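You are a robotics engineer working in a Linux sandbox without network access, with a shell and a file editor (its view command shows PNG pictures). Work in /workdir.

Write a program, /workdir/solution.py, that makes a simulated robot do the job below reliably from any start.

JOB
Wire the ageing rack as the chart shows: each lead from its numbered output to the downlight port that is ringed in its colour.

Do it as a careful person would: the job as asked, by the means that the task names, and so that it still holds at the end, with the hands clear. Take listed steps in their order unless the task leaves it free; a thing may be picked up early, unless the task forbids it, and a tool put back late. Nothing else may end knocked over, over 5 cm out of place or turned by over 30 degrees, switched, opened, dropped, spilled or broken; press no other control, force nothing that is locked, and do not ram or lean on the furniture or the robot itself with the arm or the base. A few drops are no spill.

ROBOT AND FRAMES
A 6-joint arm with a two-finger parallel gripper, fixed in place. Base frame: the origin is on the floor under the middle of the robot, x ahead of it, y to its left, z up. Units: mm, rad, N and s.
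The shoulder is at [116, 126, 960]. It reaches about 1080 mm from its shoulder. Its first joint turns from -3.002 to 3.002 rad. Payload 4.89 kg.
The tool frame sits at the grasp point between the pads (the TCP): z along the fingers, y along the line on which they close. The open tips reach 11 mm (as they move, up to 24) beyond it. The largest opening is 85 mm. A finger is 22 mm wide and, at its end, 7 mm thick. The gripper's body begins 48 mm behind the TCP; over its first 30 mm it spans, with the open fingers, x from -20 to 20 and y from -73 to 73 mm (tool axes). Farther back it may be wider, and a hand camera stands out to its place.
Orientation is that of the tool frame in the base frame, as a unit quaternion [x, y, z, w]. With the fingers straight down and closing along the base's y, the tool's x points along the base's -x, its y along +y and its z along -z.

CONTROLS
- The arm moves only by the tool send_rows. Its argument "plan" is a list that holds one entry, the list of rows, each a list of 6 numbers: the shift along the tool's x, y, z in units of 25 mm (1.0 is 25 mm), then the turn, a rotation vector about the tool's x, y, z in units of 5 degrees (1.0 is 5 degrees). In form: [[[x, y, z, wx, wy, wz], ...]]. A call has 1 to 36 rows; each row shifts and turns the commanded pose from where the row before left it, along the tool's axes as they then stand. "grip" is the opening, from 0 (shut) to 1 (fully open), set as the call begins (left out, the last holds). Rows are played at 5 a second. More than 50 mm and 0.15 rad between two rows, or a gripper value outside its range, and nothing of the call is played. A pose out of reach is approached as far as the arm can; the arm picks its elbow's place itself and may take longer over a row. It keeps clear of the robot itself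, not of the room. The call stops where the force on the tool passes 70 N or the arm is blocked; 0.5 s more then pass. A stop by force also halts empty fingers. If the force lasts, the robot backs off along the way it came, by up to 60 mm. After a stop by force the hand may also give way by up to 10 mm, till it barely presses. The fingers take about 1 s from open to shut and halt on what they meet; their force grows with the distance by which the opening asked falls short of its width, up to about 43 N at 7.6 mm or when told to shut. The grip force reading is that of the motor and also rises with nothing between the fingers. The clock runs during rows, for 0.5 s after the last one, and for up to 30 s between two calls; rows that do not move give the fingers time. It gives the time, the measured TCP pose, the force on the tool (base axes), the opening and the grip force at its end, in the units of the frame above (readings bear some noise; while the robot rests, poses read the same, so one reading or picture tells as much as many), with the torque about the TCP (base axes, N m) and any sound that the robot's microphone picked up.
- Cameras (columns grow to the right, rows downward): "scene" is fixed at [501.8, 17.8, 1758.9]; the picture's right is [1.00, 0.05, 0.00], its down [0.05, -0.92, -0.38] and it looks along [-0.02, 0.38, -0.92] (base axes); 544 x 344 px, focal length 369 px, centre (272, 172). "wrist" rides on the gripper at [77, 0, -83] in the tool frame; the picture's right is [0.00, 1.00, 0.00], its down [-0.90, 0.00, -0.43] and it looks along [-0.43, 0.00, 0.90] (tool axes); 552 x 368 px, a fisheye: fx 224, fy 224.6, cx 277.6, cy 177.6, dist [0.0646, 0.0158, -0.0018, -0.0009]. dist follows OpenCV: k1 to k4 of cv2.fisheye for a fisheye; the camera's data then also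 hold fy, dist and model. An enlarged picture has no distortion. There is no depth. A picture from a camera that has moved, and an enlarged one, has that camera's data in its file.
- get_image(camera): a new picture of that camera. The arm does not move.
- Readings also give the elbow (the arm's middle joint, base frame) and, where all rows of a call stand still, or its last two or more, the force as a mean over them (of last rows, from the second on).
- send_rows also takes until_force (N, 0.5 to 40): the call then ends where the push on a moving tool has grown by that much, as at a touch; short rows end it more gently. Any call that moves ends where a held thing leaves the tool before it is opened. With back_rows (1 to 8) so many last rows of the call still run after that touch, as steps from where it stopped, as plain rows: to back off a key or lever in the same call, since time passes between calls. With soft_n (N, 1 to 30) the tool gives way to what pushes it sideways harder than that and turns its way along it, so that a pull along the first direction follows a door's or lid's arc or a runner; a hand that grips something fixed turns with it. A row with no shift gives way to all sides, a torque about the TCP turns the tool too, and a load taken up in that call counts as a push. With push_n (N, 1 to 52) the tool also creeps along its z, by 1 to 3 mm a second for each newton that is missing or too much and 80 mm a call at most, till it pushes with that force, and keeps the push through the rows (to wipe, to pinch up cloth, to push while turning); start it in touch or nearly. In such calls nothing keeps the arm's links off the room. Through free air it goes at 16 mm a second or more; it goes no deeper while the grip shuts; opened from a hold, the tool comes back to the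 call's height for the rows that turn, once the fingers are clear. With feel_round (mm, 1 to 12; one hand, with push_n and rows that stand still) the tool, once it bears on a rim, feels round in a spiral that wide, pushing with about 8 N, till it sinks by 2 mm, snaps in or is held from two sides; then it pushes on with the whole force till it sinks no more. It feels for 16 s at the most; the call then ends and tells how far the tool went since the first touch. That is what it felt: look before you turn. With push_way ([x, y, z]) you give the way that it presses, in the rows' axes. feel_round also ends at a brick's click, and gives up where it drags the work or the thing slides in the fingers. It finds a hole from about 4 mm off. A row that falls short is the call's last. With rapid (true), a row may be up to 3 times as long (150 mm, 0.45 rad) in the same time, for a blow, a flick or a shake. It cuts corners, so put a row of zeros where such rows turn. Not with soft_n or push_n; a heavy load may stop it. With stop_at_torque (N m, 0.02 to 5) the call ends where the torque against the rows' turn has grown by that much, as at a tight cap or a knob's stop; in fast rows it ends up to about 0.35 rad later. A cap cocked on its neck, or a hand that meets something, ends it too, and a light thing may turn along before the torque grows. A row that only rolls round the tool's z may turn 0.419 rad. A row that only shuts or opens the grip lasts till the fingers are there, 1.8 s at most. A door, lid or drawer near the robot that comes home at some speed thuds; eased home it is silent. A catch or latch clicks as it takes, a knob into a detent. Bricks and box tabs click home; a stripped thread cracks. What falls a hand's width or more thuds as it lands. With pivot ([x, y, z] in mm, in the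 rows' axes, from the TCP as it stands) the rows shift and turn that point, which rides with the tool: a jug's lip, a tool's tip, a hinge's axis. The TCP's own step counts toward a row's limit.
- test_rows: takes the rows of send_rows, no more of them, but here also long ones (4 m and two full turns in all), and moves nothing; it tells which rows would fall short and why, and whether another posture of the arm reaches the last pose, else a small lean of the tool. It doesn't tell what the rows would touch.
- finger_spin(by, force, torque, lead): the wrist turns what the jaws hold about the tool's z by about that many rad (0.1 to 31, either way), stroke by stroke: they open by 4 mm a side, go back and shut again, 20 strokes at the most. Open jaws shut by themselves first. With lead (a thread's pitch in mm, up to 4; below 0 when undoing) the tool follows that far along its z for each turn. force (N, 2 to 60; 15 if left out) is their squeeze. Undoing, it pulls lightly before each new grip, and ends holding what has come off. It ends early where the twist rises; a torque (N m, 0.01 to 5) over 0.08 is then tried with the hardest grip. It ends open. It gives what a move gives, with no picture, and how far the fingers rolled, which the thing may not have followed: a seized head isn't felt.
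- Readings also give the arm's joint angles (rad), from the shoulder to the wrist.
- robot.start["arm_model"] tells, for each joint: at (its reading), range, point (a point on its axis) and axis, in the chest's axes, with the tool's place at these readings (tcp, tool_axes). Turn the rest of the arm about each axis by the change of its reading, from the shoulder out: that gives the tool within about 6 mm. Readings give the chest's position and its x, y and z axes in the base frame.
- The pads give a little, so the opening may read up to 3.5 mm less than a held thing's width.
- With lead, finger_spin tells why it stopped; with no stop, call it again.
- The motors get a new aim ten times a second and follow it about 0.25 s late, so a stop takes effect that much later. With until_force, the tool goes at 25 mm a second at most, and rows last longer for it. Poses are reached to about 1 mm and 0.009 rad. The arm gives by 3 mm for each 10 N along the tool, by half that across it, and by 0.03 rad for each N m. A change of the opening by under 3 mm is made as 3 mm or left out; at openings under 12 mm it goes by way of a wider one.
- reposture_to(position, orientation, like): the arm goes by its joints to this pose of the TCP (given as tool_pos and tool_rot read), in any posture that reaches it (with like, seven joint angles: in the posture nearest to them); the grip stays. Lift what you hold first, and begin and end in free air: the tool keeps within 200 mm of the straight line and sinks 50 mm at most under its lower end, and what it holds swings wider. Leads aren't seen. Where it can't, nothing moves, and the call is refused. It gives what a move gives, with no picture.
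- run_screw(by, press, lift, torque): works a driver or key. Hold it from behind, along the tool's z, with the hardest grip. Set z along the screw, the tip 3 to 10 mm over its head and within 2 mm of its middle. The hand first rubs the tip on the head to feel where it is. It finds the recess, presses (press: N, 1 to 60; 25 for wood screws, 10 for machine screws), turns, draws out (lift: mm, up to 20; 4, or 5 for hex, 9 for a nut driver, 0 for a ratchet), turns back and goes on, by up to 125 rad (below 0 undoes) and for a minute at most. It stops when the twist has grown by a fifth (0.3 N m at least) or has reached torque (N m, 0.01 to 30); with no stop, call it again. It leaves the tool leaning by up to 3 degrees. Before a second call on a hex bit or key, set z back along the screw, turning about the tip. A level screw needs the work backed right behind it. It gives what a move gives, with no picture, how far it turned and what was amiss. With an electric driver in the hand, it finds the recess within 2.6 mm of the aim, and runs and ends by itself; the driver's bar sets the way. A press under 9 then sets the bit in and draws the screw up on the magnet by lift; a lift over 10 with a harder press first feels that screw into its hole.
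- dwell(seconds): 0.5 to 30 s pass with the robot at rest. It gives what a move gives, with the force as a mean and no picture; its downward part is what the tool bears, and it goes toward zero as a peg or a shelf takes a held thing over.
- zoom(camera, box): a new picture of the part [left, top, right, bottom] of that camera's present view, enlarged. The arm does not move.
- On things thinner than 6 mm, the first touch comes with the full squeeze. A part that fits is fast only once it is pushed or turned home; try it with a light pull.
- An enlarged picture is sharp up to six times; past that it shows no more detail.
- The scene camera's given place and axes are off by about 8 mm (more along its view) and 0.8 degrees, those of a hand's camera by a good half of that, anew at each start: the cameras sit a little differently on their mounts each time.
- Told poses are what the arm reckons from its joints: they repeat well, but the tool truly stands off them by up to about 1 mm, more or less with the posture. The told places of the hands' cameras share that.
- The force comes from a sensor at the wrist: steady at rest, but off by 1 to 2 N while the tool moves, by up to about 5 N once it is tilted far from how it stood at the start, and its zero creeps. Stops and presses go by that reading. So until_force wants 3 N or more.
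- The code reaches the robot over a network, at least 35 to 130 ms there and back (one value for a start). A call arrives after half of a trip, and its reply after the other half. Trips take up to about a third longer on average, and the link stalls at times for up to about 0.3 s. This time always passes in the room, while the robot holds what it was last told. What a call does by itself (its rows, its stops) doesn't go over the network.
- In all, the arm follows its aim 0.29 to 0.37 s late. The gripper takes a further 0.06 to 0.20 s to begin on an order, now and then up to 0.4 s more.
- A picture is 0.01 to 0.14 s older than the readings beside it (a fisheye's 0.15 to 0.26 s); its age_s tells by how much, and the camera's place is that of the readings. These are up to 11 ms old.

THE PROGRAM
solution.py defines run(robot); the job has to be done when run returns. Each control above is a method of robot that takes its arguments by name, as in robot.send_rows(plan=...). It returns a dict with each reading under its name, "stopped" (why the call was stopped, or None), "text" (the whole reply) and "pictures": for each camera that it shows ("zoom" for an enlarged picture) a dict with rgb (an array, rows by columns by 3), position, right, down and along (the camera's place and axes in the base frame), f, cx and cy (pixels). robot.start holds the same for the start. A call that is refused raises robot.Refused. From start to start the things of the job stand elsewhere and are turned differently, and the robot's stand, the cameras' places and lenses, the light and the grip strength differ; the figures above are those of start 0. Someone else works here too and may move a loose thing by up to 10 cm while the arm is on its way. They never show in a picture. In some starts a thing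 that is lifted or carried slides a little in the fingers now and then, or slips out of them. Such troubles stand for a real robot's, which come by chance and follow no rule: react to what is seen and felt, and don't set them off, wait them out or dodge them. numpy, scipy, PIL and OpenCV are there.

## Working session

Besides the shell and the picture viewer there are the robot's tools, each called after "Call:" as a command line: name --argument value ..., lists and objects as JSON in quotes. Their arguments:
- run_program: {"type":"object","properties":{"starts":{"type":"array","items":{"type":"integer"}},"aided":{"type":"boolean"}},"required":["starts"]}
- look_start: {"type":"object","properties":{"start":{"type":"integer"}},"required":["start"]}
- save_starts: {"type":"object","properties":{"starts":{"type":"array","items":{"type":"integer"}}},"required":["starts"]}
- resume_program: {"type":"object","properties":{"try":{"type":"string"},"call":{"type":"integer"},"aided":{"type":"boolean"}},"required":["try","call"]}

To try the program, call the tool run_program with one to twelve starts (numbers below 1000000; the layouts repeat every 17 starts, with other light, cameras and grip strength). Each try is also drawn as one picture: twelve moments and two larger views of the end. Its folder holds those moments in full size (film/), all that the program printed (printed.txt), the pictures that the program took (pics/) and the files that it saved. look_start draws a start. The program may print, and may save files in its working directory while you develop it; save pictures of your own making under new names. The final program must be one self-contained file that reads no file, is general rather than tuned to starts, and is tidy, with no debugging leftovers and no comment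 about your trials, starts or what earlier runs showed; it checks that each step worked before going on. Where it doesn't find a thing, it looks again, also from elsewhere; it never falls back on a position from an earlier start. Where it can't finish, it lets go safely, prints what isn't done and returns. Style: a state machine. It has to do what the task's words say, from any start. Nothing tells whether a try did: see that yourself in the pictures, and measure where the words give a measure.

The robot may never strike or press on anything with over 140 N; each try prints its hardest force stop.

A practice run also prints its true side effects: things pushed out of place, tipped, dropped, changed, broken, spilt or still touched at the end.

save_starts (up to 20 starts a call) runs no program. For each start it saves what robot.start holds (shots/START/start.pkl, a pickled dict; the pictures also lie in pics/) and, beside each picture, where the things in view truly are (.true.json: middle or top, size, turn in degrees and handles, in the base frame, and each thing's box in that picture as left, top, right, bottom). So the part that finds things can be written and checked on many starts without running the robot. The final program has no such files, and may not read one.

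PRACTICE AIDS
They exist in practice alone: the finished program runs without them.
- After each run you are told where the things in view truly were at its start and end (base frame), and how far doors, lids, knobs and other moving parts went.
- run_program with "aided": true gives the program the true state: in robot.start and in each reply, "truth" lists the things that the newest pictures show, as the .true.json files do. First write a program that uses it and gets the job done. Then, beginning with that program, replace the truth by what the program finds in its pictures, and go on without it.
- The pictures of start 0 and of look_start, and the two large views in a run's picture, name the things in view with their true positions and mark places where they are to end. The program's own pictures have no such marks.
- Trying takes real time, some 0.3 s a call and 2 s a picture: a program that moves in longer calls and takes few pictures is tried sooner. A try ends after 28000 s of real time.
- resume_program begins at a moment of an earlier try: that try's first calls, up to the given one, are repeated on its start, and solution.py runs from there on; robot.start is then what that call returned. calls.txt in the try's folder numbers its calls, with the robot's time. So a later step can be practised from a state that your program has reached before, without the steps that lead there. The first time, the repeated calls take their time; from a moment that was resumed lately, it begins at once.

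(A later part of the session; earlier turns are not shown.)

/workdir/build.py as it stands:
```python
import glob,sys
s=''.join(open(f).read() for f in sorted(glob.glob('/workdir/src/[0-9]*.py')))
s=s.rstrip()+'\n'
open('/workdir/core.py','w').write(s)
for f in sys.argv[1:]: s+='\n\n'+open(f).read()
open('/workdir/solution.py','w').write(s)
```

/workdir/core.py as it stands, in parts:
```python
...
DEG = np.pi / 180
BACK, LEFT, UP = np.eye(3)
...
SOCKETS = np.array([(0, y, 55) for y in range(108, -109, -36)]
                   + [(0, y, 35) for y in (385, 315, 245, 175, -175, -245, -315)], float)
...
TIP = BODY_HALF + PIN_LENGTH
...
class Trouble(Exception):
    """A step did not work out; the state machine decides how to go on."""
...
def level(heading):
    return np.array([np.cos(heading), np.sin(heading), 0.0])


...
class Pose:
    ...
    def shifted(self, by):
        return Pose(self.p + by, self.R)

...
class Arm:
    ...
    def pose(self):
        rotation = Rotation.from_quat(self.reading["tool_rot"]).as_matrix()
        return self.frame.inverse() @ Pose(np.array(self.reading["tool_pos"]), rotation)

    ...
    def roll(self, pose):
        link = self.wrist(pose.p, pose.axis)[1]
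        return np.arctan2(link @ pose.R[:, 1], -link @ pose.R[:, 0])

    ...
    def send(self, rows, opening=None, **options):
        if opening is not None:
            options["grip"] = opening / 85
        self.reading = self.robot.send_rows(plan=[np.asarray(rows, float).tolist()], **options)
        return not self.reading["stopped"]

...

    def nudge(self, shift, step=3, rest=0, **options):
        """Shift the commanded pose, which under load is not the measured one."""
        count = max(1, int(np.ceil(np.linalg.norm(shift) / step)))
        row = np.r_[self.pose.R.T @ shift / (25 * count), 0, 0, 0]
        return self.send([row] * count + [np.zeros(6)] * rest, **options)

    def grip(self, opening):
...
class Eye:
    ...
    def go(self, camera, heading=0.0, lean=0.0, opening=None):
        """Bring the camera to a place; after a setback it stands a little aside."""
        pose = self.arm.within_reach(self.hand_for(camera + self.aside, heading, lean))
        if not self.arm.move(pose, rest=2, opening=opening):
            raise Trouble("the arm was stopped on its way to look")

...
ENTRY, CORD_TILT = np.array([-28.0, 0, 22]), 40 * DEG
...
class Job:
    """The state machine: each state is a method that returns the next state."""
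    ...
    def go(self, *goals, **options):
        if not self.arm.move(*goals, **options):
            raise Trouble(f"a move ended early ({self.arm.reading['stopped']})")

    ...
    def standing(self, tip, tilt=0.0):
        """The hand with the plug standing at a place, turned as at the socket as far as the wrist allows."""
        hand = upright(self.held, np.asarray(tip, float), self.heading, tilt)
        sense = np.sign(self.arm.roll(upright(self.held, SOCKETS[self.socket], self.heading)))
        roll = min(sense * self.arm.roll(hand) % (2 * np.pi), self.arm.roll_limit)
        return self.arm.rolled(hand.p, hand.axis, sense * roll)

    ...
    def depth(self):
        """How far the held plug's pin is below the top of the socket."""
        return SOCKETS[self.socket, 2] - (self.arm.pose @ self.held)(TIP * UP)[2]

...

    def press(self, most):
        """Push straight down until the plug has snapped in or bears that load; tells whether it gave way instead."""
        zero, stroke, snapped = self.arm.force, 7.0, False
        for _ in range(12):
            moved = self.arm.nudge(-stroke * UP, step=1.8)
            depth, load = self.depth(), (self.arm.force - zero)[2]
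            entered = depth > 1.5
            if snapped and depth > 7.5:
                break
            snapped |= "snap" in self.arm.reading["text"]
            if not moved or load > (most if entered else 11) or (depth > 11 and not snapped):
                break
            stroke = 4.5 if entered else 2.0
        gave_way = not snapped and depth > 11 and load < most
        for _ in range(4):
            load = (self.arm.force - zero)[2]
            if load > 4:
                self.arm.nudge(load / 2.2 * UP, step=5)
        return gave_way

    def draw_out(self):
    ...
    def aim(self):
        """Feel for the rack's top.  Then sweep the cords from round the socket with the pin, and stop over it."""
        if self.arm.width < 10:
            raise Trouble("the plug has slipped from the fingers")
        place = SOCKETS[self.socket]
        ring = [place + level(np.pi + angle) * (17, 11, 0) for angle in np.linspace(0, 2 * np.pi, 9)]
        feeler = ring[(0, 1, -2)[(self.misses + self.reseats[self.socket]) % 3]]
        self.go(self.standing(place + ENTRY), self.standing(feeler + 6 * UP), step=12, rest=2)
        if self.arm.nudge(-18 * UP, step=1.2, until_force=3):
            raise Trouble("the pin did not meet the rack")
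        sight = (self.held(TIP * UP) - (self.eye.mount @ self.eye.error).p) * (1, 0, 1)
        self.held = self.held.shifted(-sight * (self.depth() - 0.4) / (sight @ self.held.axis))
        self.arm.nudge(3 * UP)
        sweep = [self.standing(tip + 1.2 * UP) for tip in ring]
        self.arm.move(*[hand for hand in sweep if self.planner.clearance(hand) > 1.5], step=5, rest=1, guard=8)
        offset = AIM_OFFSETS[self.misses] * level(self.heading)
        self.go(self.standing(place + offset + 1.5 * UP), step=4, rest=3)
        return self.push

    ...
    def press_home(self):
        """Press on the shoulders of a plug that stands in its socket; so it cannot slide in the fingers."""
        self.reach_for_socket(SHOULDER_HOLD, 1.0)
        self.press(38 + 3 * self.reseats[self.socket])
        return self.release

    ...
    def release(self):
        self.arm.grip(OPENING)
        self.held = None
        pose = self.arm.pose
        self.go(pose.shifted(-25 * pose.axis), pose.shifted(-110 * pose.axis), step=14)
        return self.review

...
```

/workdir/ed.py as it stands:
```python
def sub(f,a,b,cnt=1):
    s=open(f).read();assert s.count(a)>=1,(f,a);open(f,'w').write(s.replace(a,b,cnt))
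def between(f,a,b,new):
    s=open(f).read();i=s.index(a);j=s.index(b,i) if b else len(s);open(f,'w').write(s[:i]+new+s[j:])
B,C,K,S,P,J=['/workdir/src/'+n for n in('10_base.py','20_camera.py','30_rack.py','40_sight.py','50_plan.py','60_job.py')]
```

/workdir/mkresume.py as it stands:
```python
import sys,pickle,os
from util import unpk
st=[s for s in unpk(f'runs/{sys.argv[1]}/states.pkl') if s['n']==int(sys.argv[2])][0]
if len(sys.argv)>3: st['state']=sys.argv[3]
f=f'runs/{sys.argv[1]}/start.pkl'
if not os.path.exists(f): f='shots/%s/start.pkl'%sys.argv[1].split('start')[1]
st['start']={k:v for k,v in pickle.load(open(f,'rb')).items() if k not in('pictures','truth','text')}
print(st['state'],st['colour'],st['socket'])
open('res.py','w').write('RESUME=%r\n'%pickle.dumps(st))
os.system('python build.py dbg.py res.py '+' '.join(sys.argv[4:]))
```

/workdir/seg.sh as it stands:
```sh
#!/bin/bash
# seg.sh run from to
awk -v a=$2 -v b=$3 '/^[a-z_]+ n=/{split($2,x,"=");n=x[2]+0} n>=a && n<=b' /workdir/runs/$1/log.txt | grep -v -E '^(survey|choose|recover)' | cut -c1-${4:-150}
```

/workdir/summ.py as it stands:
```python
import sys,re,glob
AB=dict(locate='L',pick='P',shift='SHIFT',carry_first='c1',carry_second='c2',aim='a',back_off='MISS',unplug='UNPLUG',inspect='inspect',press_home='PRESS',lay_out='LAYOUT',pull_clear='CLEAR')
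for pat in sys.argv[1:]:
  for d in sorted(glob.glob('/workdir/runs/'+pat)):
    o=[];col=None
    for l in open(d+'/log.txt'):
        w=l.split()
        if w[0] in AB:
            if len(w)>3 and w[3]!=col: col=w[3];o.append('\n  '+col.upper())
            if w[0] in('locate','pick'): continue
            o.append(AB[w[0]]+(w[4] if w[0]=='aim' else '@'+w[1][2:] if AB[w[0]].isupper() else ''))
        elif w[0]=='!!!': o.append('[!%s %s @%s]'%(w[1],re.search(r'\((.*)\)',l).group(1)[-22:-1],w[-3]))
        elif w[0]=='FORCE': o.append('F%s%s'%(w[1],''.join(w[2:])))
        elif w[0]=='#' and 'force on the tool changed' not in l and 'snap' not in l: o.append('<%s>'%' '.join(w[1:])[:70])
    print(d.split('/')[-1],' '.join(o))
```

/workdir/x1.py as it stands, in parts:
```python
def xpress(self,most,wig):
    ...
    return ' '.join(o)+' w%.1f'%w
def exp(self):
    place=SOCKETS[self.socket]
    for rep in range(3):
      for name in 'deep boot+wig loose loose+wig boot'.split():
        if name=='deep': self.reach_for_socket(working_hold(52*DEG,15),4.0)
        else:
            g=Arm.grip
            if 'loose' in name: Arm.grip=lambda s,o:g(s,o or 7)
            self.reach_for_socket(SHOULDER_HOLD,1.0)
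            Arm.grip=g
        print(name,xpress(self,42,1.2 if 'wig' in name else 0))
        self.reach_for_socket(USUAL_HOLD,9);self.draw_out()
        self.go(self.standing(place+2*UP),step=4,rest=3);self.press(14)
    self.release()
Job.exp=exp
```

```bash
cd /workdir && python - <<'E'
s=open('x1.py').read()
s=s.replace("for rep in range(3):","for rep in range(2):")
s=s.replace("    self.release()\n","""    for off in ((0,0,0),(1,0,0),(-1,0,0),(0,1,0),(0,-1,0)):
      for wig in (0,1.2):
        self.draw_out()
        self.go(self.standing(place+off+2*UP),step=4,rest=3)
        print(off,wig,xpress(self,23,wig))
    self.release()
""")
open('x1.py','w').write(s)
E
python mkresume.py 013_start179 139 exp x1.py; ./seg.sh 012_start179 105 130 120
```

```text
exp 4 9
locate n=108 t=201 blue 
   fit [110, 112] [-138.   -16.5    5.1] h-18 p-0.2 [1.0, 0.96] moved [ 0.8 -0.   0.6] [ 0.6  3.1 -1.6] err [-1.8 -0.3 -
pick n=112 t=209 blue 
   fit [114] [-138.   -16.8    5.3] h-18 p0.2 [0.81] moved [-0.2 -0.3  0.1] [ 0.1 -0.4  0.6] err [-1.6 -0.  -1. ] 90
carry_first n=118 t=220 blue 
   fit [122] [-97.  245.2 118.2] h162 p-87.9 [0.85] moved [-1.5  0.1  0.1] [ 0.  -2.4  1.1] err [-1.1  0.2 -0.7] 4
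   hold [ 1.5  0.  24.1] 54.6 w 12.1
aim n=122 t=235 blue 9
      # 124 stopped in row 8: the force on the tool changed by as much as was asked; the commanded pos []
      d 0.2 [ 2.5 -2.   5.3] [-12.6  -0.3] 12.1
push n=126 t=243 blue 9
      d 3.0 [ 1.8 -1.8  8.9] [0.4 0.1] 12.1
      d 5.3 [ 1.9 -2.3 13.2] [ 0.2 -0.1] 12.1
      d 8.2 [ 1.7 -2.7 15.3] [ 0.1 -0.1] 12.1
      # 130  ['heard: snap']
      d 9.8 [-0.1 -0.5 21. ] [ 0.4 -0.1] 12.1
      d 12.0 [-1.8 -2.5 26.5] [ 1.1 -0.1] 12.1
```

Call:
resume_program --try "013_start179" --call 139 --aided true

```text
start 179: the program ran to its end; ended at 741 s after 273 calls; force stops 0; side effects: none; picture: runs/014_start179/film.png
truly, at the start (base frame, mm): red lead middle [433.0, 423.0, 743.0]; red plug middle [445.0, 544.0, 746.0], turned -16.0 degrees; red plug middle [496.0, 526.0, 746.0], turned -16.0 degrees; yellow lead middle [258.0, 475.0, 742.0]; yellow plug middle [326.0, 576.0, 746.0], turned -46.0 degrees; yellow plug middle [362.0, 538.0, 746.0], turned -46.0 degrees; blue lead middle [492.0, 316.0, 743.0]; blue plug middle [586.0, 393.0, 746.0], turned -63.0 degrees; blue plug middle [610.0, 347.0, 746.0], turned -63.0 degrees; green lead middle [445.0, 375.0, 744.0]; green plug middle [515.0, 475.0, 746.0], turned -49.0 degrees; green plug middle [550.0, 435.0, 746.0], turned -50.0 degrees; black lead middle [777.0, 122.0, 745.0]; black plug middle [768.0, 239.0, 746.0], turned -12.0 degrees; black plug middle [822.0, 239.0, 746.0], turned -14.0 degrees; orange lead middle [607.0, 273.0, 743.0]
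truly, at the end (base frame, mm): red lead middle [433.0, 423.0, 743.0]; red plug middle [445.0, 544.0, 746.0], turned -16.0 degrees; red plug middle [496.0, 526.0, 746.0], turned -16.0 degrees; yellow lead middle [258.0, 475.0, 742.0]; yellow plug middle [362.0, 538.0, 746.0], turned -46.0 degrees; blue lead middle [520.0, 502.0, 762.0]; blue plug middle [547.0, 640.0, 782.0], turned 52.0 degrees; blue plug middle [599.0, 351.0, 747.0], turned -152.0 degrees; green lead middle [445.0, 375.0, 744.0]; green plug middle [515.0, 475.0, 746.0], turned -48.0 degrees; green plug middle [550.0, 435.0, 746.0], turned -50.0 degrees; black lead middle [776.0, 122.0, 745.0]; black plug middle [755.0, 241.0, 746.0], turned -2.0 degrees; black plug middle [822.0, 239.0, 746.0], turned -14.0 degrees; orange lead middle [809.0, 359.0, 823.0]; orange plug middle [773.0, 380.0, 808.0], turned 119.0 degrees
deep 6.6/13(-1,-1) 7.3/20(-2,-0) 7.3/27(-2,-0) 8.2/33(-4,-0) 13.3/33(-4,0) w12.1
boot+wig 1.1/12(-1,-1) 2.3/18(0,-0) SNAP 6.7/18(-1,-0) w5.9
loose 5.2/6(1,1) 5.4/13(1,1) 7.7/18(-0,-0) SNAP 9.1/23(0,-0) w6.8
loose+wig 5.2/8(-0,-1) 5.0/18(-1,-1) 5.4/25(-3,-1) SNAP 10.0/26(-9,-1) w5.6
boot 8.0/0(1,1) 12.4/0(1,-0) w0.0
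deep 12.5/1(0,-0) w0.0
boot+wig 9.0/0(0,0) 13.5/0(0,-0) w0.0
loose 9.4/1(1,-0) 13.8/1(1,-0) w5.9
loose+wig 8.6/1(-0,-1) 13.3/0(-0,-1) w5.9
boot 10.0/1(1,0) 14.3/-0(1,-1) w0.0
(0, 0, 0) 0 4.9/-0(-0,-1) 9.3/0(-0,-1) 13.3/0(0,-1) w0.0
(0, 0, 0) 1.2 5.5/1(-0,-0) 10.0/1(-0,1) 13.5/3(-1,0) w0.0
(1, 0, 0) 0 4.7/1(1,1) 9.2/1(0,1) 13.4/1(0,0) w0.0
(1, 0, 0) 1.2 5.1/1(-0,0) 9.3/-0(-0,-0) 13.2/-0(-0,-1) w0.0
(-1, 0, 0) 0 5.5/0(0,0) 9.5/-1(0,1) 13.5/1(0,0) w0.0
(-1, 0, 0) 1.2 5.8/0(-1,0) 9.9/0(-1,0) 13.5/2(-0,-1) w0.0
(0, 1, 0) 0 5.9/-0(1,1) 9.9/1(0,0) 13.5/3(1,0) w0.0
(0, 1, 0) 1.2 5.1/1(0,0) 9.2/-0(0,1) 13.3/-0(1,1) w0.0
(0, -1, 0) 0 5.3/-0(-0,1) 9.6/-1(0,0) 13.4/2(-0,1) w0.0
(0, -1, 0) 1.2 5.2/0(-1,-0) 9.6/0(-0,-0) 13.3/3(-0,-3) w0.0
Not done: the red lead is not home in output 1.
Not done: the red lead is not home in its port.
Not done: the yellow lead is not home in output 3.
Not done: the yellow lead is not home in its port.
Not done: the green lead is not home in output 6.
Not done: the green lead is not home in its port.
Not done: the blue lead is not home in output 2.
Not done: the blue lead is not home in its port.
Not done: the purple lead is not home in output 5.
Not done: the purple lead is not home in its port.
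Not done: the black lead is not home in output 4.
Not done: the black lead is not home in its port.
filled 2 sim 741 real 334 cpu 0
```

```bash
cd /workdir && python - <<'E'
s=open('x1.py').read()
i=s.index("def exp(self)")
s=s[:i]+'''def exp(self):
    place=SOCKETS[self.socket]
    for off,tilt in (((0,0,0),0),((1,0,0),0),((-1,0,0),0),((0,1,0),0),((0,-1,0),0),((0,0,0),3),((0,0,0),-3)):
      for wig in (0,1.3):
        self.draw_out()
        self.go(self.standing(place+off+1.5*UP,tilt*DEG),step=4,rest=3)
        print(off,tilt,wig,xpress(self,20,wig))
    self.release()
Job.exp=exp
Job.report=lambda s:0
'''
open('x1.py','w').write(s)
E
python mkresume.py 013_start179 132 exp x1.py
```

```text
exp 4 9
```

Call:
resume_program --try "013_start179" --call 132 --aided true

```text
start 179: the program ran to its end; ended at 547 s after 159 calls; force stops 0; side effects: none; picture: runs/015_start179/film.png
truly, at the start (base frame, mm): red lead middle [433.0, 423.0, 743.0]; red plug middle [445.0, 544.0, 746.0], turned -16.0 degrees; red plug middle [496.0, 526.0, 746.0], turned -16.0 degrees; yellow lead middle [258.0, 475.0, 742.0]; yellow plug middle [326.0, 576.0, 746.0], turned -46.0 degrees; yellow plug middle [362.0, 538.0, 746.0], turned -46.0 degrees; blue lead middle [492.0, 316.0, 743.0]; blue plug middle [586.0, 393.0, 746.0], turned -63.0 degrees; blue plug middle [610.0, 347.0, 746.0], turned -63.0 degrees; green lead middle [445.0, 375.0, 744.0]; green plug middle [515.0, 475.0, 746.0], turned -49.0 degrees; green plug middle [550.0, 435.0, 746.0], turned -50.0 degrees; black lead middle [777.0, 122.0, 745.0]; black plug middle [768.0, 239.0, 746.0], turned -12.0 degrees; black plug middle [822.0, 239.0, 746.0], turned -14.0 degrees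; orange lead middle [607.0, 273.0, 743.0]
truly, at the end (base frame, mm): red lead middle [433.0, 423.0, 743.0]; red plug middle [445.0, 544.0, 746.0], turned -16.0 degrees; red plug middle [496.0, 526.0, 746.0], turned -16.0 degrees; yellow lead middle [258.0, 475.0, 742.0]; yellow plug middle [362.0, 538.0, 746.0], turned -46.0 degrees; blue lead middle [527.0, 514.0, 773.0]; blue plug middle [522.0, 629.0, 793.0], turned 123.0 degrees; blue plug middle [602.0, 353.0, 747.0], turned -150.0 degrees; green lead middle [445.0, 375.0, 744.0]; green plug middle [515.0, 475.0, 746.0], turned -49.0 degrees; green plug middle [550.0, 435.0, 746.0], turned -50.0 degrees; black lead middle [776.0, 122.0, 745.0]; black plug middle [755.0, 241.0, 746.0], turned -2.0 degrees; black plug middle [822.0, 239.0, 746.0], turned -14.0 degrees; orange lead middle [809.0, 359.0, 823.0]; orange plug middle [773.0, 380.0, 808.0], turned 119.0 degrees
(0, 0, 0) 0 0 2.3/6(0,0) 4.2/10(-1,-1) 5.0/15(-2,-1) 7.4/21(-1,-1) w12.1
(0, 0, 0) 0 1.3 3.4/4(-1,2) 5.6/6(-0,-2) 6.5/13(-0,-2) 8.1/18(-1,-2) 12.3/21(-1,-2) w12.1
(1, 0, 0) 0 0 4.8/2(1,-0) 6.3/8(-0,-0) 8.2/12(-1,-0) 9.6/18(-1,-1) 12.0/22(0,-1) w12.1
(1, 0, 0) 0 1.3 5.5/1(-0,1) 8.0/4(1,1) 10.4/9(1,-2) 11.2/16(1,-1) 12.3/21(0,-2) w12.1
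(-1, 0, 0) 0 0 5.3/0(1,0) 7.2/5(1,0) 9.4/11(4,-1) 11.3/15(3,-1) 12.1/20(3,-1) w12.1
(-1, 0, 0) 0 1.3 5.2/0(-1,-1) 8.4/3(1,-1) 10.2/8(2,-2) 11.7/14(-0,-2) w12.1
(0, 1, 0) 0 0 5.7/1(0,-0) 8.1/4(-0,-1) 8.4/12(-2,-1) 11.5/15(-4,-2) 12.4/22(-4,-3) w12.1
(0, 1, 0) 0 1.3 5.5/0(-1,-0) 8.9/3(-1,-2) 11.0/10(-2,-3) 11.9/15(-2,-3) w12.1
(0, -1, 0) 0 0 5.6/0(0,0) 8.7/4(-0,-0) 10.7/9(-2,0) 11.9/15(-2,1) w12.1
(0, -1, 0) 0 1.3 4.9/0(-0,-0) 8.6/3(-0,0) 10.6/7(2,1) 11.7/14(0,3) w12.1
(0, 0, 0) 3 0 5.2/1(-0,-1) 8.7/3(1,-1) 10.2/8(1,-1) 11.6/14(-1,-1) w12.1
(0, 0, 0) 3 1.3 5.4/-0(-0,-0) 9.2/2(-1,-1) 10.7/8(-0,1) 12.0/14(-1,1) w12.1
(0, 0, 0) -3 0 5.9/1(0,-0) 8.6/3(-0,1) 9.8/9(1,-0) 11.5/15(0,-1) 11.6/23(-0,-2) w12.1
(0, 0, 0) -3 1.3 5.1/-0(0,0) 8.8/2(1,-1) 9.9/8(1,1) 11.7/13(1,1) w12.1
filled 2 sim 546 real 307 cpu 0
```

```bash
cd /workdir && cat runs/012*/log.txt | grep -A2 '^aim' | awk '/^aim/{c=$4} /^      d/{print $2, c}' | sort -n | awk '{printf "%s%s ", $1, substr($2,1,3)}' | fold -w 200 | sed -n '1p;$p'
```

```text
-1.2bla -0.9pur -0.6ora -0.5blu -0.5ora -0.4gre -0.4yel -0.3pur -0.3pur -0.3red -0.2gre -0.2gre -0.2pur -0.2yel -0.1bla -0.1blu -0.1ora -0.1ora -0.1pur -0.0blu -0.0yel -0.0yel -0.0yel 0.0gre 0.1bla 0.
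.8bla 1.8bla 1.8gre 1.8gre 1.8pur 1.8pur 1.8red 1.9bla 1.9gre 2.0blu 2.1blu 2.2ora 3.0yel 
```

```bash
cd /workdir && cat > e1.py <<'E'
from ed import *
sub(B,'''    def nudge(self, shift, step=3, rest=0, **options):
        """Shift the commanded pose, which under load is not the measured one."""
        count = max(1, int(np.ceil(np.linalg.norm(shift) / step)))
        row = np.r_[self.pose.R.T @ shift / (25 * count), 0, 0, 0]
        return self.send([row] * count + [np.zeros(6)] * rest, **options)
''','''    def nudge(self, shift, step=3, wiggle=0.0, **options):
        """Shift the commanded pose, which under load is not the measured one; it circles by the wiggle on its way."""
        count = max(1, int(np.ceil(np.linalg.norm(shift) / step)))
        way = [t * shift + (0 < t < 1) * wiggle * level(2 * np.pi * t) for t in np.linspace(0, 1, count + 1)]
        return self.send([np.r_[part @ self.pose.R / 25, 0, 0, 0] for part in np.diff(way, axis=0)], **options)
''')
sub(J,"    def press(self, most):",'''    def feel_top(self, points):
        """Touch the rack with the pin to learn how far it sticks out; an early touch may be on a cord."""
        depths = []
        for point in points:
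            self.go(self.standing(point + 7 * UP), step=12, rest=2)
            if self.arm.nudge(-19 * UP, step=1.2, until_force=3):
                raise Trouble("the pin did not meet the rack")
            depths.append(self.depth())
            self.arm.nudge(3 * UP)
            if depths[-1] > -1:
                break
        sight = (self.held(TIP * UP) - (self.eye.mount @ self.eye.error).p) * (1, 0, 1)
        self.held = self.held.shifted(-sight * (max(depths) - 0.4) / (sight @ self.held.axis))

    def press(self, most, wiggle=0.0):''')
sub(J,'''        zero, stroke, snapped = self.arm.force, 7.0, False
        for _ in range(12):
            moved = self.arm.nudge(-stroke * UP, step=1.8)
''','''        zero, stroke, load, snapped = self.arm.force, 7.0, 0.0, False
        for _ in range(12):
            style = {"step": 0.6, "wiggle": wiggle} if wiggle and load > 8 and not snapped else {"step": 1.8}
            moved = self.arm.nudge(-stroke * UP, **style)
''')
between(J,"        feeler = ring[(0, 1, -2)","        sweep = [self.standing","""        self.go(self.standing(place + ENTRY), step=12)
        self.feel_top(np.roll([ring[0], ring[1], ring[-2]], self.misses + self.reseats[self.socket], axis=0))
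""")
sub(J,"self.press(38 + 3 * self.reseats[self.socket])","self.press(38 + 3 * self.reseats[self.socket], wiggle=1.2)")
sub('summ.py',"inspect='inspect',","reseat='RESEAT',")
E
python e1.py && python build.py dbg.py && python -c "import solution"
```

```text
(no output)
```

Call:
run_program --starts '[171,175,177,178,179,180,181,182,183,184,185,186]' --aided true

```text
start 171: the program ran to its end; ended at 1286 s after 622 calls; force stops 0; side effects: none; picture: runs/016_start171/film.png
truly, at the start (base frame, mm): red lead middle [553.0, 327.0, 743.0]; red plug middle [674.0, 321.0, 746.0], turned -105.0 degrees; red plug middle [660.0, 271.0, 746.0], turned -105.0 degrees; yellow lead middle [597.0, 473.0, 743.0]; yellow plug middle [718.0, 472.0, 746.0], turned -103.0 degrees; yellow plug middle [707.0, 421.0, 746.0], turned -103.0 degrees; blue lead middle [620.0, 40.0, 743.0]; blue plug middle [727.0, 96.0, 746.0], turned -75.0 degrees; blue plug middle [741.0, 46.0, 746.0], turned -75.0 degrees; green lead middle [631.0, 238.0, 743.0]; green plug middle [755.0, 245.0, 746.0], turned -104.0 degrees; green plug middle [743.0, 195.0, 746.0], turned -104.0 degrees; black lead middle [599.0, -114.0, 743.0]; black plug middle [718.0, -93.0, 746.0], turned -91.0 degrees; black plug middle [717.0, -145.0, 746.0], turned -93.0 degrees; orange lead middle [565.0, -47.0, 744.0]
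truly, at the end (base frame, mm): red lead middle [842.0, 315.0, 822.0]; red plug middle [815.0, 188.0, 808.0], turned 81.0 degrees; red plug middle [815.0, 465.0, 788.0], turned 35.0 degrees; yellow lead middle [864.0, 255.0, 847.0]; yellow plug middle [815.0, 395.0, 788.0], turned 0.0 degrees; blue lead middle [839.0, 221.0, 823.0]; blue plug middle [815.0, 325.0, 789.0], turned 89.0 degrees; green lead middle [849.0, 144.0, 836.0]; green plug middle [815.0, 255.0, 788.0], turned 115.0 degrees; green plug middle [815.0, 8.0, 808.0], turned 93.0 degrees; black lead middle [884.0, -17.0, 835.0]; black plug middle [815.0, -95.0, 789.0], turned 109.0 degrees; black plug middle [815.0, 80.0, 808.0], turned 75.0 degrees; orange lead middle [852.0, -109.0, 821.0]; orange plug middle [815.0, -165.0, 788.0], turned -93.0 degrees; purple lead middle [820.0, -78.0, 830.0]
filled 14 sim 1286 real 1606 cpu 50

start 175: the program ran to its end; ended at 1517 s after 720 calls; force stops 0; side effects: none; picture: runs/016_start175/film.png
truly, at the start (base frame, mm): red lead middle [451.0, 546.0, 743.0]; red plug middle [447.0, 668.0, 746.0], turned -11.0 degrees; red plug middle [498.0, 658.0, 746.0], turned -11.0 degrees; yellow lead middle [229.0, 653.0, 743.0]; yellow plug middle [306.0, 746.0, 746.0], turned -52.0 degrees; yellow plug middle [338.0, 705.0, 746.0], turned -52.0 degrees; blue lead middle [510.0, 439.0, 743.0]; blue plug middle [598.0, 522.0, 746.0], turned -57.0 degrees; blue plug middle [626.0, 478.0, 746.0], turned -58.0 degrees; green lead middle [438.0, 373.0, 744.0]; green plug middle [486.0, 487.0, 747.0], turned -34.0 degrees; green plug middle [534.0, 448.0, 746.0], turned -38.0 degrees; black lead middle [634.0, 277.0, 743.0]; black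 plug middle [733.0, 343.0, 746.0], turned -62.0 degrees; black plug middle [754.0, 301.0, 746.0], turned -73.0 degrees; orange lead middle [553.0, 317.0, 743.0]
truly, at the end (base frame, mm): red lead middle [508.0, 758.0, 829.0]; red plug middle [585.0, 639.0, 808.0], turned -38.0 degrees; red plug middle [389.0, 834.0, 788.0], turned 135.0 degrees; yellow lead middle [571.0, 720.0, 831.0]; yellow plug middle [636.0, 588.0, 808.0], turned 139.0 degrees; yellow plug middle [439.0, 785.0, 788.0], turned 41.0 degrees; blue lead middle [574.0, 735.0, 806.0]; blue plug middle [488.0, 736.0, 788.0], turned 110.0 degrees; green lead middle [673.0, 625.0, 831.0]; green plug middle [538.0, 686.0, 788.0], turned 123.0 degrees; black lead middle [748.0, 495.0, 828.0]; black plug middle [662.0, 561.0, 809.0], turned 110.0 degrees; black plug middle [785.0, 438.0, 788.0], turned 135.0 degrees; orange lead middle [800.0, 466.0, 819.0]; orange plug middle [834.0, 389.0, 788.0], turned 136.0 degrees; orange plug middle [738.0, 486.0, 808.0], turned -76.0 degrees
filled 14 sim 1517 real 1888 cpu 58

start 177: the program ran to its end; ended at 1750 s after 836 calls; force stops 0; side effects: none; picture: runs/016_start177/film.png
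truly, at the start (base frame, mm): red lead middle [377.0, 494.0, 743.0]; red plug middle [387.0, 618.0, 746.0], turned -15.0 degrees; red plug middle [433.0, 598.0, 746.0], turned -18.0 degrees; yellow lead middle [304.0, 614.0, 743.0]; yellow plug middle [329.0, 733.0, 746.0], turned -24.0 degrees; yellow plug middle [376.0, 711.0, 746.0], turned -24.0 degrees; blue lead middle [493.0, 352.0, 743.0]; blue plug middle [505.0, 472.0, 746.0], turned -21.0 degrees; blue plug middle [555.0, 456.0, 746.0], turned -18.0 degrees; green lead middle [444.0, 469.0, 744.0]; green plug middle [514.0, 569.0, 746.0], turned -48.0 degrees; green plug middle [549.0, 530.0, 746.0], turned -49.0 degrees; black lead middle [683.0, 210.0, 744.0]; black plug middle [705.0, 330.0, 746.0], turned -26.0 degrees; black plug middle [751.0, 307.0, 746.0], turned -26.0 degrees; orange lead middle [480.0, 287.0, 744.0]
truly, at the end (base frame, mm): red lead middle [498.0, 678.0, 863.0]; red plug middle [534.0, 603.0, 801.0], turned 37.0 degrees; red plug middle [550.0, 604.0, 809.0], turned -36.0 degrees; yellow lead middle [520.0, 675.0, 826.0]; yellow plug middle [403.0, 750.0, 788.0], turned -114.0 degrees; yellow plug middle [600.0, 552.0, 808.0], turned 139.0 degrees; blue lead middle [492.0, 615.0, 807.0]; blue plug middle [575.0, 578.0, 809.0], turned 118.0 degrees; blue plug middle [453.0, 700.0, 788.0], turned 154.0 degrees; green lead middle [635.0, 605.0, 834.0]; green plug middle [677.0, 476.0, 809.0], turned 136.0 degrees; green plug middle [502.0, 651.0, 788.0], turned 123.0 degrees; black lead middle [649.0, 455.0, 802.0]; black plug middle [750.0, 403.0, 788.0], turned -137.0 degrees; black plug middle [626.0, 527.0, 808.0], turned 134.0 degrees; orange lead middle [722.0,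 375.0, 802.0]
choose: no loose red plug was seen
unplug: a move ended early (stopped in row 8: the force on the tool changed by as much as was asked; the commanded pose now lies on the row's line, as far along as the tool got)
choose: no loose red plug was seen
unplug: a move ended early (stopped in row 8: the force on the tool changed by as much as was asked; the commanded pose now lies on the row's line, as far along as the tool got)
choose: no loose red plug was seen
unplug: a move ended early (stopped in row 8: the force on the tool changed by as much as was asked; the commanded pose now lies on the row's line, as far along as the tool got)
choose: no loose red plug was seen
unplug: a move ended early (stopped in row 8: the force on the tool changed by as much as was asked; the commanded pose now lies on the row's line, as far along as the tool got)
choose: no loose red plug was seen
unplug: a move ended early (stopped in row 9: the force on the tool changed by as much as was asked; the commanded pose now lies on the row's line, as far along as the tool got)
choose: no loose red plug was seen
unplug: a move ended early (stopped in row 9: the force on the tool changed by as much as was asked; the commanded pose now lies on the row's line, as far along as the tool got)
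choose: no loose red plug was seen
unplug: a move ended early (stopped in row 8: the force on the tool changed by as much as was asked; the commanded pose now lies on the row's line, as far along as the tool got)
choose: no loose red plug was seen
unplug: a move ended early (stopped in row 9: the force on the tool changed by as much as was asked; the commanded pose now lies on the row's line, as far along as the tool got)
Not done: the red lead is not home in its port.
filled 13 sim 1750 real 2084 cpu 109

start 178: the program ran to its end; ended at 1477 s after 714 calls; force stops 0; side effects: none; picture: runs/016_start178/film.png
truly, at the start (base frame, mm): red lead middle [347.0, 680.0, 743.0]; red plug middle [420.0, 780.0, 746.0], turned -44.0 degrees; red plug middle [447.0, 742.0, 746.0], turned -47.0 degrees; yellow lead middle [172.0, 733.0, 743.0]; yellow plug middle [254.0, 822.0, 746.0], turned -55.0 degrees; yellow plug middle [284.0, 780.0, 746.0], turned -55.0 degrees; blue lead middle [487.0, 516.0, 744.0]; blue plug middle [557.0, 615.0, 746.0], turned -47.0 degrees; blue plug middle [591.0, 578.0, 746.0], turned -51.0 degrees; green lead middle [428.0, 621.0, 744.0]; green plug middle [511.0, 709.0, 746.0], turned 140.0 degrees; green plug middle [531.0, 668.0, 746.0], turned 108.0 degrees; black lead middle [622.0, 328.0, 743.0]; black plug middle [697.0, 416.0, 746.0], turned -43.0 degrees; black plug middle [735.0, 381.0, 746.0], turned -43.0 degrees; orange lead middle [513.0, 457.0, 743.0]
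truly, at the end (base frame, mm): red lead middle [473.0, 841.0, 830.0]; red plug middle [354.0, 940.0, 788.0], turned -39.0 degrees; red plug middle [549.0, 745.0, 808.0], turned 126.0 degrees; yellow lead middle [499.0, 794.0, 822.0]; yellow plug middle [403.0, 891.0, 788.0], turned 160.0 degrees; yellow plug middle [600.0, 694.0, 808.0], turned 148.0 degrees; blue lead middle [553.0, 822.0, 821.0]; blue plug middle [453.0, 842.0, 788.0], turned 134.0 degrees; green lead middle [603.0, 704.0, 829.0]; green plug middle [502.0, 792.0, 788.0], turned -51.0 degrees; black lead middle [717.0, 601.0, 829.0]; black plug middle [626.0, 668.0, 808.0], turned 119.0 degrees; black plug middle [750.0, 545.0, 788.0], turned 131.0 degrees; orange lead middle [729.0, 547.0, 803.0]; orange plug middle [702.0, 592.0, 808.0], turned 111.0 degrees; orange plug middle [799.0, 495.0, 788.0], turned 137.0 degrees
filled 14 sim 1477 real 1953 cpu 53

start 179: the program ran to its end; ended at 1569 s after 785 calls; force stops 0; side effects: none; picture: runs/016_start179/film.png
truly, at the start (base frame, mm): red lead middle [433.0, 423.0, 743.0]; red plug middle [445.0, 544.0, 746.0], turned -16.0 degrees; red plug middle [496.0, 526.0, 746.0], turned -16.0 degrees; yellow lead middle [258.0, 475.0, 742.0]; yellow plug middle [326.0, 576.0, 746.0], turned -46.0 degrees; yellow plug middle [362.0, 538.0, 746.0], turned -46.0 degrees; blue lead middle [492.0, 316.0, 743.0]; blue plug middle [586.0, 393.0, 746.0], turned -63.0 degrees; blue plug middle [610.0, 347.0, 746.0], turned -63.0 degrees; green lead middle [445.0, 375.0, 744.0]; green plug middle [515.0, 475.0, 746.0], turned -49.0 degrees; green plug middle [550.0, 435.0, 746.0], turned -50.0 degrees; black lead middle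 [777.0, 122.0, 745.0]; black plug middle [768.0, 239.0, 746.0], turned -12.0 degrees; black plug middle [822.0, 239.0, 746.0], turned -14.0 degrees; orange lead middle [607.0, 273.0, 743.0]
truly, at the end (base frame, mm): red lead middle [548.0, 647.0, 831.0]; red plug middle [424.0, 729.0, 788.0], turned 132.0 degrees; yellow lead middle [605.0, 613.0, 834.0]; yellow plug middle [671.0, 482.0, 808.0], turned 136.0 degrees; yellow plug middle [474.0, 679.0, 788.0], turned 12.0 degrees; blue lead middle [630.0, 609.0, 818.0]; blue plug middle [523.0, 630.0, 788.0], turned 124.0 degrees; green lead middle [704.0, 531.0, 842.0]; green plug middle [747.0, 406.0, 808.0], turned 136.0 degrees; green plug middle [573.0, 580.0, 788.0], turned 117.0 degrees; black lead middle [721.0, 385.0, 807.0]; black plug middle [696.0, 456.0, 808.0], turned 138.0 degrees; black plug middle [820.0, 333.0, 789.0], turned 51.0 degrees; orange lead middle [802.0, 351.0, 818.0]; orange plug middle [772.0, 380.0, 809.0], turned 40.0 degrees; orange plug middle [870.0, 283.0, 789.0], turned 136.0 degrees
carry_second: a move ended early (stopped in row 3: the force on the tool changed by as much as was asked; the commanded pose now lies on the row's line, as far along as the tool got)
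filled 14 sim 1568 real 1985 cpu 63

start 180: the program ran to its end; ended at 1374 s after 677 calls; force stops 0; side effects: none; picture: runs/016_start180/film.png
truly, at the start (base frame, mm): red lead middle [369.0, 521.0, 744.0]; red plug middle [363.0, 640.0, 746.0], turned -13.0 degrees; red plug middle [402.0, 638.0, 746.0], turned -1.0 degrees; yellow lead middle [304.0, 684.0, 743.0]; yellow plug middle [329.0, 802.0, 746.0], turned -24.0 degrees; yellow plug middle [377.0, 781.0, 746.0], turned -24.0 degrees; blue lead middle [551.0, 483.0, 743.0]; blue plug middle [596.0, 596.0, 746.0], turned -34.0 degrees; blue plug middle [639.0, 566.0, 746.0], turned -34.0 degrees; green lead middle [411.0, 570.0, 744.0]; green plug middle [490.0, 669.0, 746.0], turned -53.0 degrees; green plug middle [517.0, 621.0, 746.0], turned -45.0 degrees; black lead middle [517.0, 341.0, 742.0]; black plug middle [614.0, 416.0, 746.0], turned -64.0 degrees; black plug middle [635.0, 367.0, 746.0], turned -64.0 degrees; orange lead middle [597.0, 419.0, 743.0]
truly, at the end (base frame, mm): red lead middle [517.0, 835.0, 828.0]; red plug middle [585.0, 709.0, 808.0], turned 147.0 degrees; red plug middle [389.0, 906.0, 788.0], turned 19.0 degrees; yellow lead middle [530.0, 751.0, 810.0]; yellow plug middle [439.0, 856.0, 788.0], turned 136.0 degrees; yellow plug middle [635.0, 658.0, 808.0], turned 142.0 degrees; blue lead middle [581.0, 747.0, 831.0]; blue plug middle [488.0, 806.0, 788.0], turned 132.0 degrees; green lead middle [659.0, 695.0, 880.0]; green plug middle [712.0, 582.0, 808.0], turned 135.0 degrees; green plug middle [537.0, 757.0, 788.0], turned 125.0 degrees; black lead middle [772.0, 609.0, 815.0]; black plug middle [785.0, 509.0, 788.0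], turned -72.0 degrees; black plug middle [662.0, 633.0, 808.0], turned 114.0 degrees; orange lead middle [832.0, 551.0, 819.0]; orange plug middle [835.0, 460.0, 788.0], turned -63.0 degrees
locate: the plug was not made out from near by
locate: the plug was not made out from near by
locate: the plug was not made out from near by
filled 14 sim 1374 real 1622 cpu 54

start 181: the program ran to its end; ended at 1322 s after 653 calls; force stops 0; side effects: none; picture: runs/016_start181/film.png
truly, at the start (base frame, mm): red lead middle [404.0, 493.0, 743.0]; red plug middle [448.0, 607.0, 746.0], turned -33.0 degrees; red plug middle [491.0, 578.0, 746.0], turned -33.0 degrees; yellow lead middle [279.0, 645.0, 743.0]; yellow plug middle [335.0, 753.0, 746.0], turned -40.0 degrees; yellow plug middle [375.0, 719.0, 746.0], turned -40.0 degrees; blue lead middle [534.0, 397.0, 743.0]; blue plug middle [603.0, 497.0, 746.0], turned -47.0 degrees; blue plug middle [639.0, 459.0, 746.0], turned -47.0 degrees; green lead middle [437.0, 424.0, 743.0]; green plug middle [504.0, 527.0, 746.0], turned -46.0 degrees; green plug middle [540.0, 489.0, 746.0], turned -46.0 degrees; black lead middle [599.0, 234.0, 743.0]; black plug middle [664.0, 337.0, 746.0], turned -45.0 degrees; black plug middle [701.0, 300.0, 746.0], turned -44.0 degrees; orange lead middle [684.0, 271.0, 743.0]
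truly, at the end (base frame, mm): red lead middle [546.0, 728.0, 834.0]; red plug middle [620.0, 603.0, 808.0], turned -42.0 degrees; red plug middle [424.0, 799.0, 788.0], turned 134.0 degrees; yellow lead middle [604.0, 682.0, 833.0]; yellow plug middle [671.0, 552.0, 808.0], turned 136.0 degrees; yellow plug middle [474.0, 750.0, 788.0], turned 12.0 degrees; blue lead middle [624.0, 676.0, 813.0]; blue plug middle [646.0, 578.0, 808.0], turned -80.0 degrees; blue plug middle [523.0, 700.0, 788.0], turned 126.0 degrees; green lead middle [693.0, 595.0, 827.0]; green plug middle [573.0, 651.0, 788.0], turned 120.0 degrees; black lead middle [798.0, 505.0, 825.0]; black plug middle [820.0, 403.0, 788.0], turned 134.0 degrees; black plug middle [697.0, 527.0, 808.0], turned -65.0 degrees; orange lead middle [820.0, 427.0, 831.0]; orange plug middle [870.0, 354.0, 788.0], turned 135.0 degrees
filled 14 sim 1322 real 1611 cpu 52

start 182: the program ran to its end; ended at 1276 s after 622 calls; force stops 0; side effects: none; picture: runs/016_start182/film.png
truly, at the start (base frame, mm): red lead middle [332.0, 470.0, 743.0]; red plug middle [381.0, 581.0, 746.0], turned -36.0 degrees; red plug middle [423.0, 550.0, 746.0], turned -36.0 degrees; yellow lead middle [274.0, 564.0, 743.0]; yellow plug middle [320.0, 676.0, 746.0], turned -35.0 degrees; yellow plug middle [363.0, 646.0, 746.0], turned -35.0 degrees; blue lead middle [425.0, 316.0, 744.0]; blue plug middle [525.0, 381.0, 746.0], turned -67.0 degrees; blue plug middle [546.0, 336.0, 746.0], turned -69.0 degrees; green lead middle [396.0, 385.0, 744.0]; green plug middle [452.0, 493.0, 746.0], turned -39.0 degrees; green plug middle [492.0, 459.0, 746.0], turned -41.0 degrees; black lead middle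 [695.0, 134.0, 743.0]; black plug middle [737.0, 248.0, 746.0], turned -32.0 degrees; black plug middle [781.0, 221.0, 746.0], turned -32.0 degrees; orange lead middle [505.0, 245.0, 743.0]
truly, at the end (base frame, mm): red lead middle [475.0, 656.0, 827.0]; red plug middle [549.0, 533.0, 808.0], turned -42.0 degrees; red plug middle [354.0, 728.0, 788.0], turned 135.0 degrees; yellow lead middle [537.0, 619.0, 845.0]; yellow plug middle [600.0, 482.0, 808.0], turned 135.0 degrees; yellow plug middle [403.0, 679.0, 788.0], turned 131.0 degrees; blue lead middle [547.0, 609.0, 855.0]; blue plug middle [453.0, 629.0, 788.0], turned -142.0 degrees; green lead middle [622.0, 535.0, 861.0]; green plug middle [502.0, 580.0, 788.0], turned -159.0 degrees; black lead middle [724.0, 406.0, 823.0]; black plug middle [626.0, 455.0, 809.0], turned 108.0 degrees; black plug middle [750.0, 333.0, 788.0], turned 134.0 degrees; orange lead middle [795.0, 376.0, 810.0]; orange plug middle [703.0, 380.0, 809.0], turned 92.0 degrees; orange plug middle [799.0, 283.0, 788.0], turned 135.0 degrees
filled 14 sim 1276 real 1625 cpu 50

start 183: the program ran to its end; ended at 1461 s after 683 calls; force stops 0; side effects: none; picture: runs/016_start183/film.png
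truly, at the start (base frame, mm): red lead middle [267.0, 571.0, 743.0]; red plug middle [276.0, 693.0, 746.0], turned -17.0 degrees; red plug middle [326.0, 677.0, 746.0], turned -17.0 degrees; yellow lead middle [57.0, 690.0, 743.0]; yellow plug middle [161.0, 753.0, 746.0], turned -71.0 degrees; yellow plug middle [178.0, 704.0, 746.0], turned -71.0 degrees; blue lead middle [393.0, 350.0, 743.0]; blue plug middle [408.0, 471.0, 746.0], turned -19.0 degrees; blue plug middle [457.0, 454.0, 746.0], turned -19.0 degrees; green lead middle [337.0, 469.0, 743.0]; green plug middle [349.0, 590.0, 746.0], turned -18.0 degrees; green plug middle [398.0, 574.0, 746.0], turned -18.0 degrees; black lead middle [513.0, 279.0, 745.0]; black plug middle [619.0, 337.0, 746.0], turned -74.0 degrees; black plug middle [634.0, 287.0, 746.0], turned -73.0 degrees; orange lead middle [521.0, 276.0, 744.0]
truly, at the end (base frame, mm): red lead middle [377.0, 730.0, 841.0]; red plug middle [443.0, 639.0, 808.0], turned 125.0 degrees; red plug middle [248.0, 834.0, 788.0], turned 102.0 degrees; yellow lead middle [387.0, 675.0, 812.0]; yellow plug middle [297.0, 785.0, 788.0], turned 161.0 degrees; blue lead middle [422.0, 731.0, 827.0]; blue plug middle [346.0, 735.0, 788.0], turned -140.0 degrees; green lead middle [483.0, 595.0, 818.0]; green plug middle [396.0, 686.0, 788.0], turned 131.0 degrees; black lead middle [608.0, 498.0, 825.0]; black plug middle [520.0, 562.0, 808.0], turned 120.0 degrees; black plug middle [644.0, 438.0, 789.0], turned 131.0 degrees; orange lead middle [631.0, 420.0, 807.0]; orange plug middle [693.0, 389.0, 788.0], turned 98.0 degrees; purple lead middle [635.0, 446.0, 824.0]; purple plug middle [743.0, 339.0, 788.0], turned 136.0 degrees
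filled 14 sim 1461 real 1912 cpu 53

start 184: the program ran to its end; ended at 1289 s after 623 calls; force stops 0; side effects: none; picture: runs/016_start184/film.png
truly, at the start (base frame, mm): red lead middle [282.0, 415.0, 743.0]; red plug middle [317.0, 531.0, 746.0], turned -29.0 degrees; red plug middle [362.0, 506.0, 746.0], turned -29.0 degrees; yellow lead middle [141.0, 601.0, 743.0]; yellow plug middle [212.0, 699.0, 746.0], turned -48.0 degrees; yellow plug middle [246.0, 661.0, 746.0], turned -48.0 degrees; blue lead middle [399.0, 353.0, 743.0]; blue plug middle [468.0, 452.0, 746.0], turned -47.0 degrees; blue plug middle [504.0, 414.0, 746.0], turned -47.0 degrees; green lead middle [350.0, 461.0, 747.0]; green plug middle [423.0, 553.0, 746.0], turned -48.0 degrees; green plug middle [458.0, 514.0, 746.0], turned -48.0 degrees; black lead middle [557.0, 270.0, 743.0]; black plug middle [638.0, 361.0, 746.0], turned -54.0 degrees; black plug middle [669.0, 319.0, 746.0], turned -54.0 degrees; orange lead middle [481.0, 348.0, 743.0]
truly, at the end (base frame, mm): red lead middle [373.0, 700.0, 819.0]; red plug middle [283.0, 799.0, 788.0], turned 134.0 degrees; red plug middle [478.0, 603.0, 808.0], turned 30.0 degrees; yellow lead middle [418.0, 637.0, 826.0]; yellow plug middle [332.0, 750.0, 788.0], turned 162.0 degrees; yellow plug middle [529.0, 552.0, 808.0], turned 142.0 degrees; blue lead middle [458.0, 690.0, 830.0]; blue plug middle [381.0, 700.0, 788.0], turned -132.0 degrees; blue plug middle [504.0, 578.0, 808.0], turned 144.0 degrees; green lead middle [566.0, 598.0, 841.0]; green plug middle [431.0, 651.0, 788.0], turned 129.0 degrees; black lead middle [660.0, 509.0, 819.0]; black plug middle [555.0, 527.0, 808.0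], turned 115.0 degrees; black plug middle [679.0, 403.0, 788.0], turned 135.0 degrees; orange lead middle [715.0, 424.0, 816.0]; orange plug middle [728.0, 354.0, 788.0], turned -50.0 degrees
filled 14 sim 1288 real 1585 cpu 54

start 185: the program ran to its end; ended at 1280 s after 634 calls; force stops 0; side effects: none; picture: runs/016_start185/film.png
truly, at the start (base frame, mm): red lead middle [288.0, 654.0, 743.0]; red plug middle [344.0, 762.0, 746.0], turned -40.0 degrees; red plug middle [384.0, 728.0, 746.0], turned -40.0 degrees; yellow lead middle [221.0, 710.0, 743.0]; yellow plug middle [272.0, 820.0, 746.0], turned -37.0 degrees; yellow plug middle [314.0, 789.0, 746.0], turned -37.0 degrees; blue lead middle [442.0, 443.0, 745.0]; blue plug middle [475.0, 562.0, 746.0], turned -25.0 degrees; blue plug middle [517.0, 536.0, 746.0], turned -24.0 degrees; green lead middle [357.0, 595.0, 743.0]; green plug middle [433.0, 690.0, 746.0], turned -51.0 degrees; green plug middle [466.0, 650.0, 746.0], turned -51.0 degrees; black lead middle [534.0, 310.0, 743.0]; black plug middle [615.0, 401.0, 746.0], turned -54.0 degrees; black plug middle [645.0, 359.0, 746.0], turned -54.0 degrees; orange lead middle [467.0, 422.0, 743.0]
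truly, at the end (base frame, mm): red lead middle [439.0, 819.0, 828.0]; red plug middle [318.0, 905.0, 788.0], turned -20.0 degrees; red plug middle [514.0, 709.0, 808.0], turned 126.0 degrees; yellow lead middle [461.0, 754.0, 824.0]; yellow plug middle [368.0, 856.0, 788.0], turned 161.0 degrees; yellow plug middle [565.0, 658.0, 808.0], turned 144.0 degrees; blue lead middle [509.0, 751.0, 820.0]; blue plug middle [417.0, 806.0, 788.0], turned 135.0 degrees; green lead middle [593.0, 704.0, 829.0]; green plug middle [467.0, 757.0, 789.0], turned -25.0 degrees; black lead middle [693.0, 616.0, 823.0]; black plug middle [714.0, 509.0, 788.0], turned -69.0 degrees; black plug middle [591.0, 633.0, 808.0], turned 121.0 degrees; orange lead middle [719.0, 550.0, 818.0]; orange plug middle [667.0, 556.0, 808.0], turned 138.0 degrees; orange plug middle [764.0, 460.0, 788.0], turned 136.0 degrees
filled 14 sim 1280 real 1577 cpu 52

start 186: the program ran to its end; ended at 1291 s after 631 calls; force stops 0; side effects: none; picture: runs/016_start186/film.png
truly, at the start (base frame, mm): red lead middle [299.0, 456.0, 743.0]; red plug middle [353.0, 567.0, 746.0], turned -37.0 degrees; red plug middle [392.0, 532.0, 746.0], turned -40.0 degrees; yellow lead middle [184.0, 671.0, 743.0]; yellow plug middle [229.0, 784.0, 746.0], turned -34.0 degrees; yellow plug middle [272.0, 755.0, 746.0], turned -34.0 degrees; blue lead middle [455.0, 422.0, 743.0]; blue plug middle [517.0, 527.0, 746.0], turned -43.0 degrees; blue plug middle [555.0, 491.0, 746.0], turned -43.0 degrees; green lead middle [382.0, 498.0, 743.0]; green plug middle [424.0, 611.0, 746.0], turned -33.0 degrees; green plug middle [468.0, 584.0, 746.0], turned -33.0 degrees; black lead middle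 [614.0, 215.0, 743.0]; black plug middle [631.0, 335.0, 746.0], turned -20.0 degrees; black plug middle [680.0, 317.0, 746.0], turned -20.0 degrees; orange lead middle [505.0, 339.0, 743.0]
truly, at the end (base frame, mm): red lead middle [443.0, 762.0, 824.0]; red plug middle [514.0, 639.0, 808.0], turned 148.0 degrees; red plug middle [319.0, 835.0, 788.0], turned -43.0 degrees; yellow lead middle [501.0, 721.0, 835.0]; yellow plug middle [368.0, 785.0, 788.0], turned 43.0 degrees; blue lead middle [522.0, 715.0, 824.0]; blue plug middle [417.0, 736.0, 788.0], turned -48.0 degrees; green lead middle [545.0, 594.0, 818.0]; green plug middle [467.0, 686.0, 788.0], turned -168.0 degrees; black lead middle [694.0, 506.0, 837.0]; black plug middle [590.0, 563.0, 808.0], turned 113.0 degrees; black plug middle [714.0, 438.0, 788.0], turned 111.0 degrees; orange lead middle [737.0, 473.0, 830.0]; orange plug middle [764.0, 389.0, 788.0], turned 136.0 degrees; purple lead middle [694.0, 443.0, 809.0]; purple plug middle [813.0, 339.0, 788.0], turned 138.0 degrees
filled 14 sim 1291 real 1613 cpu 53
```

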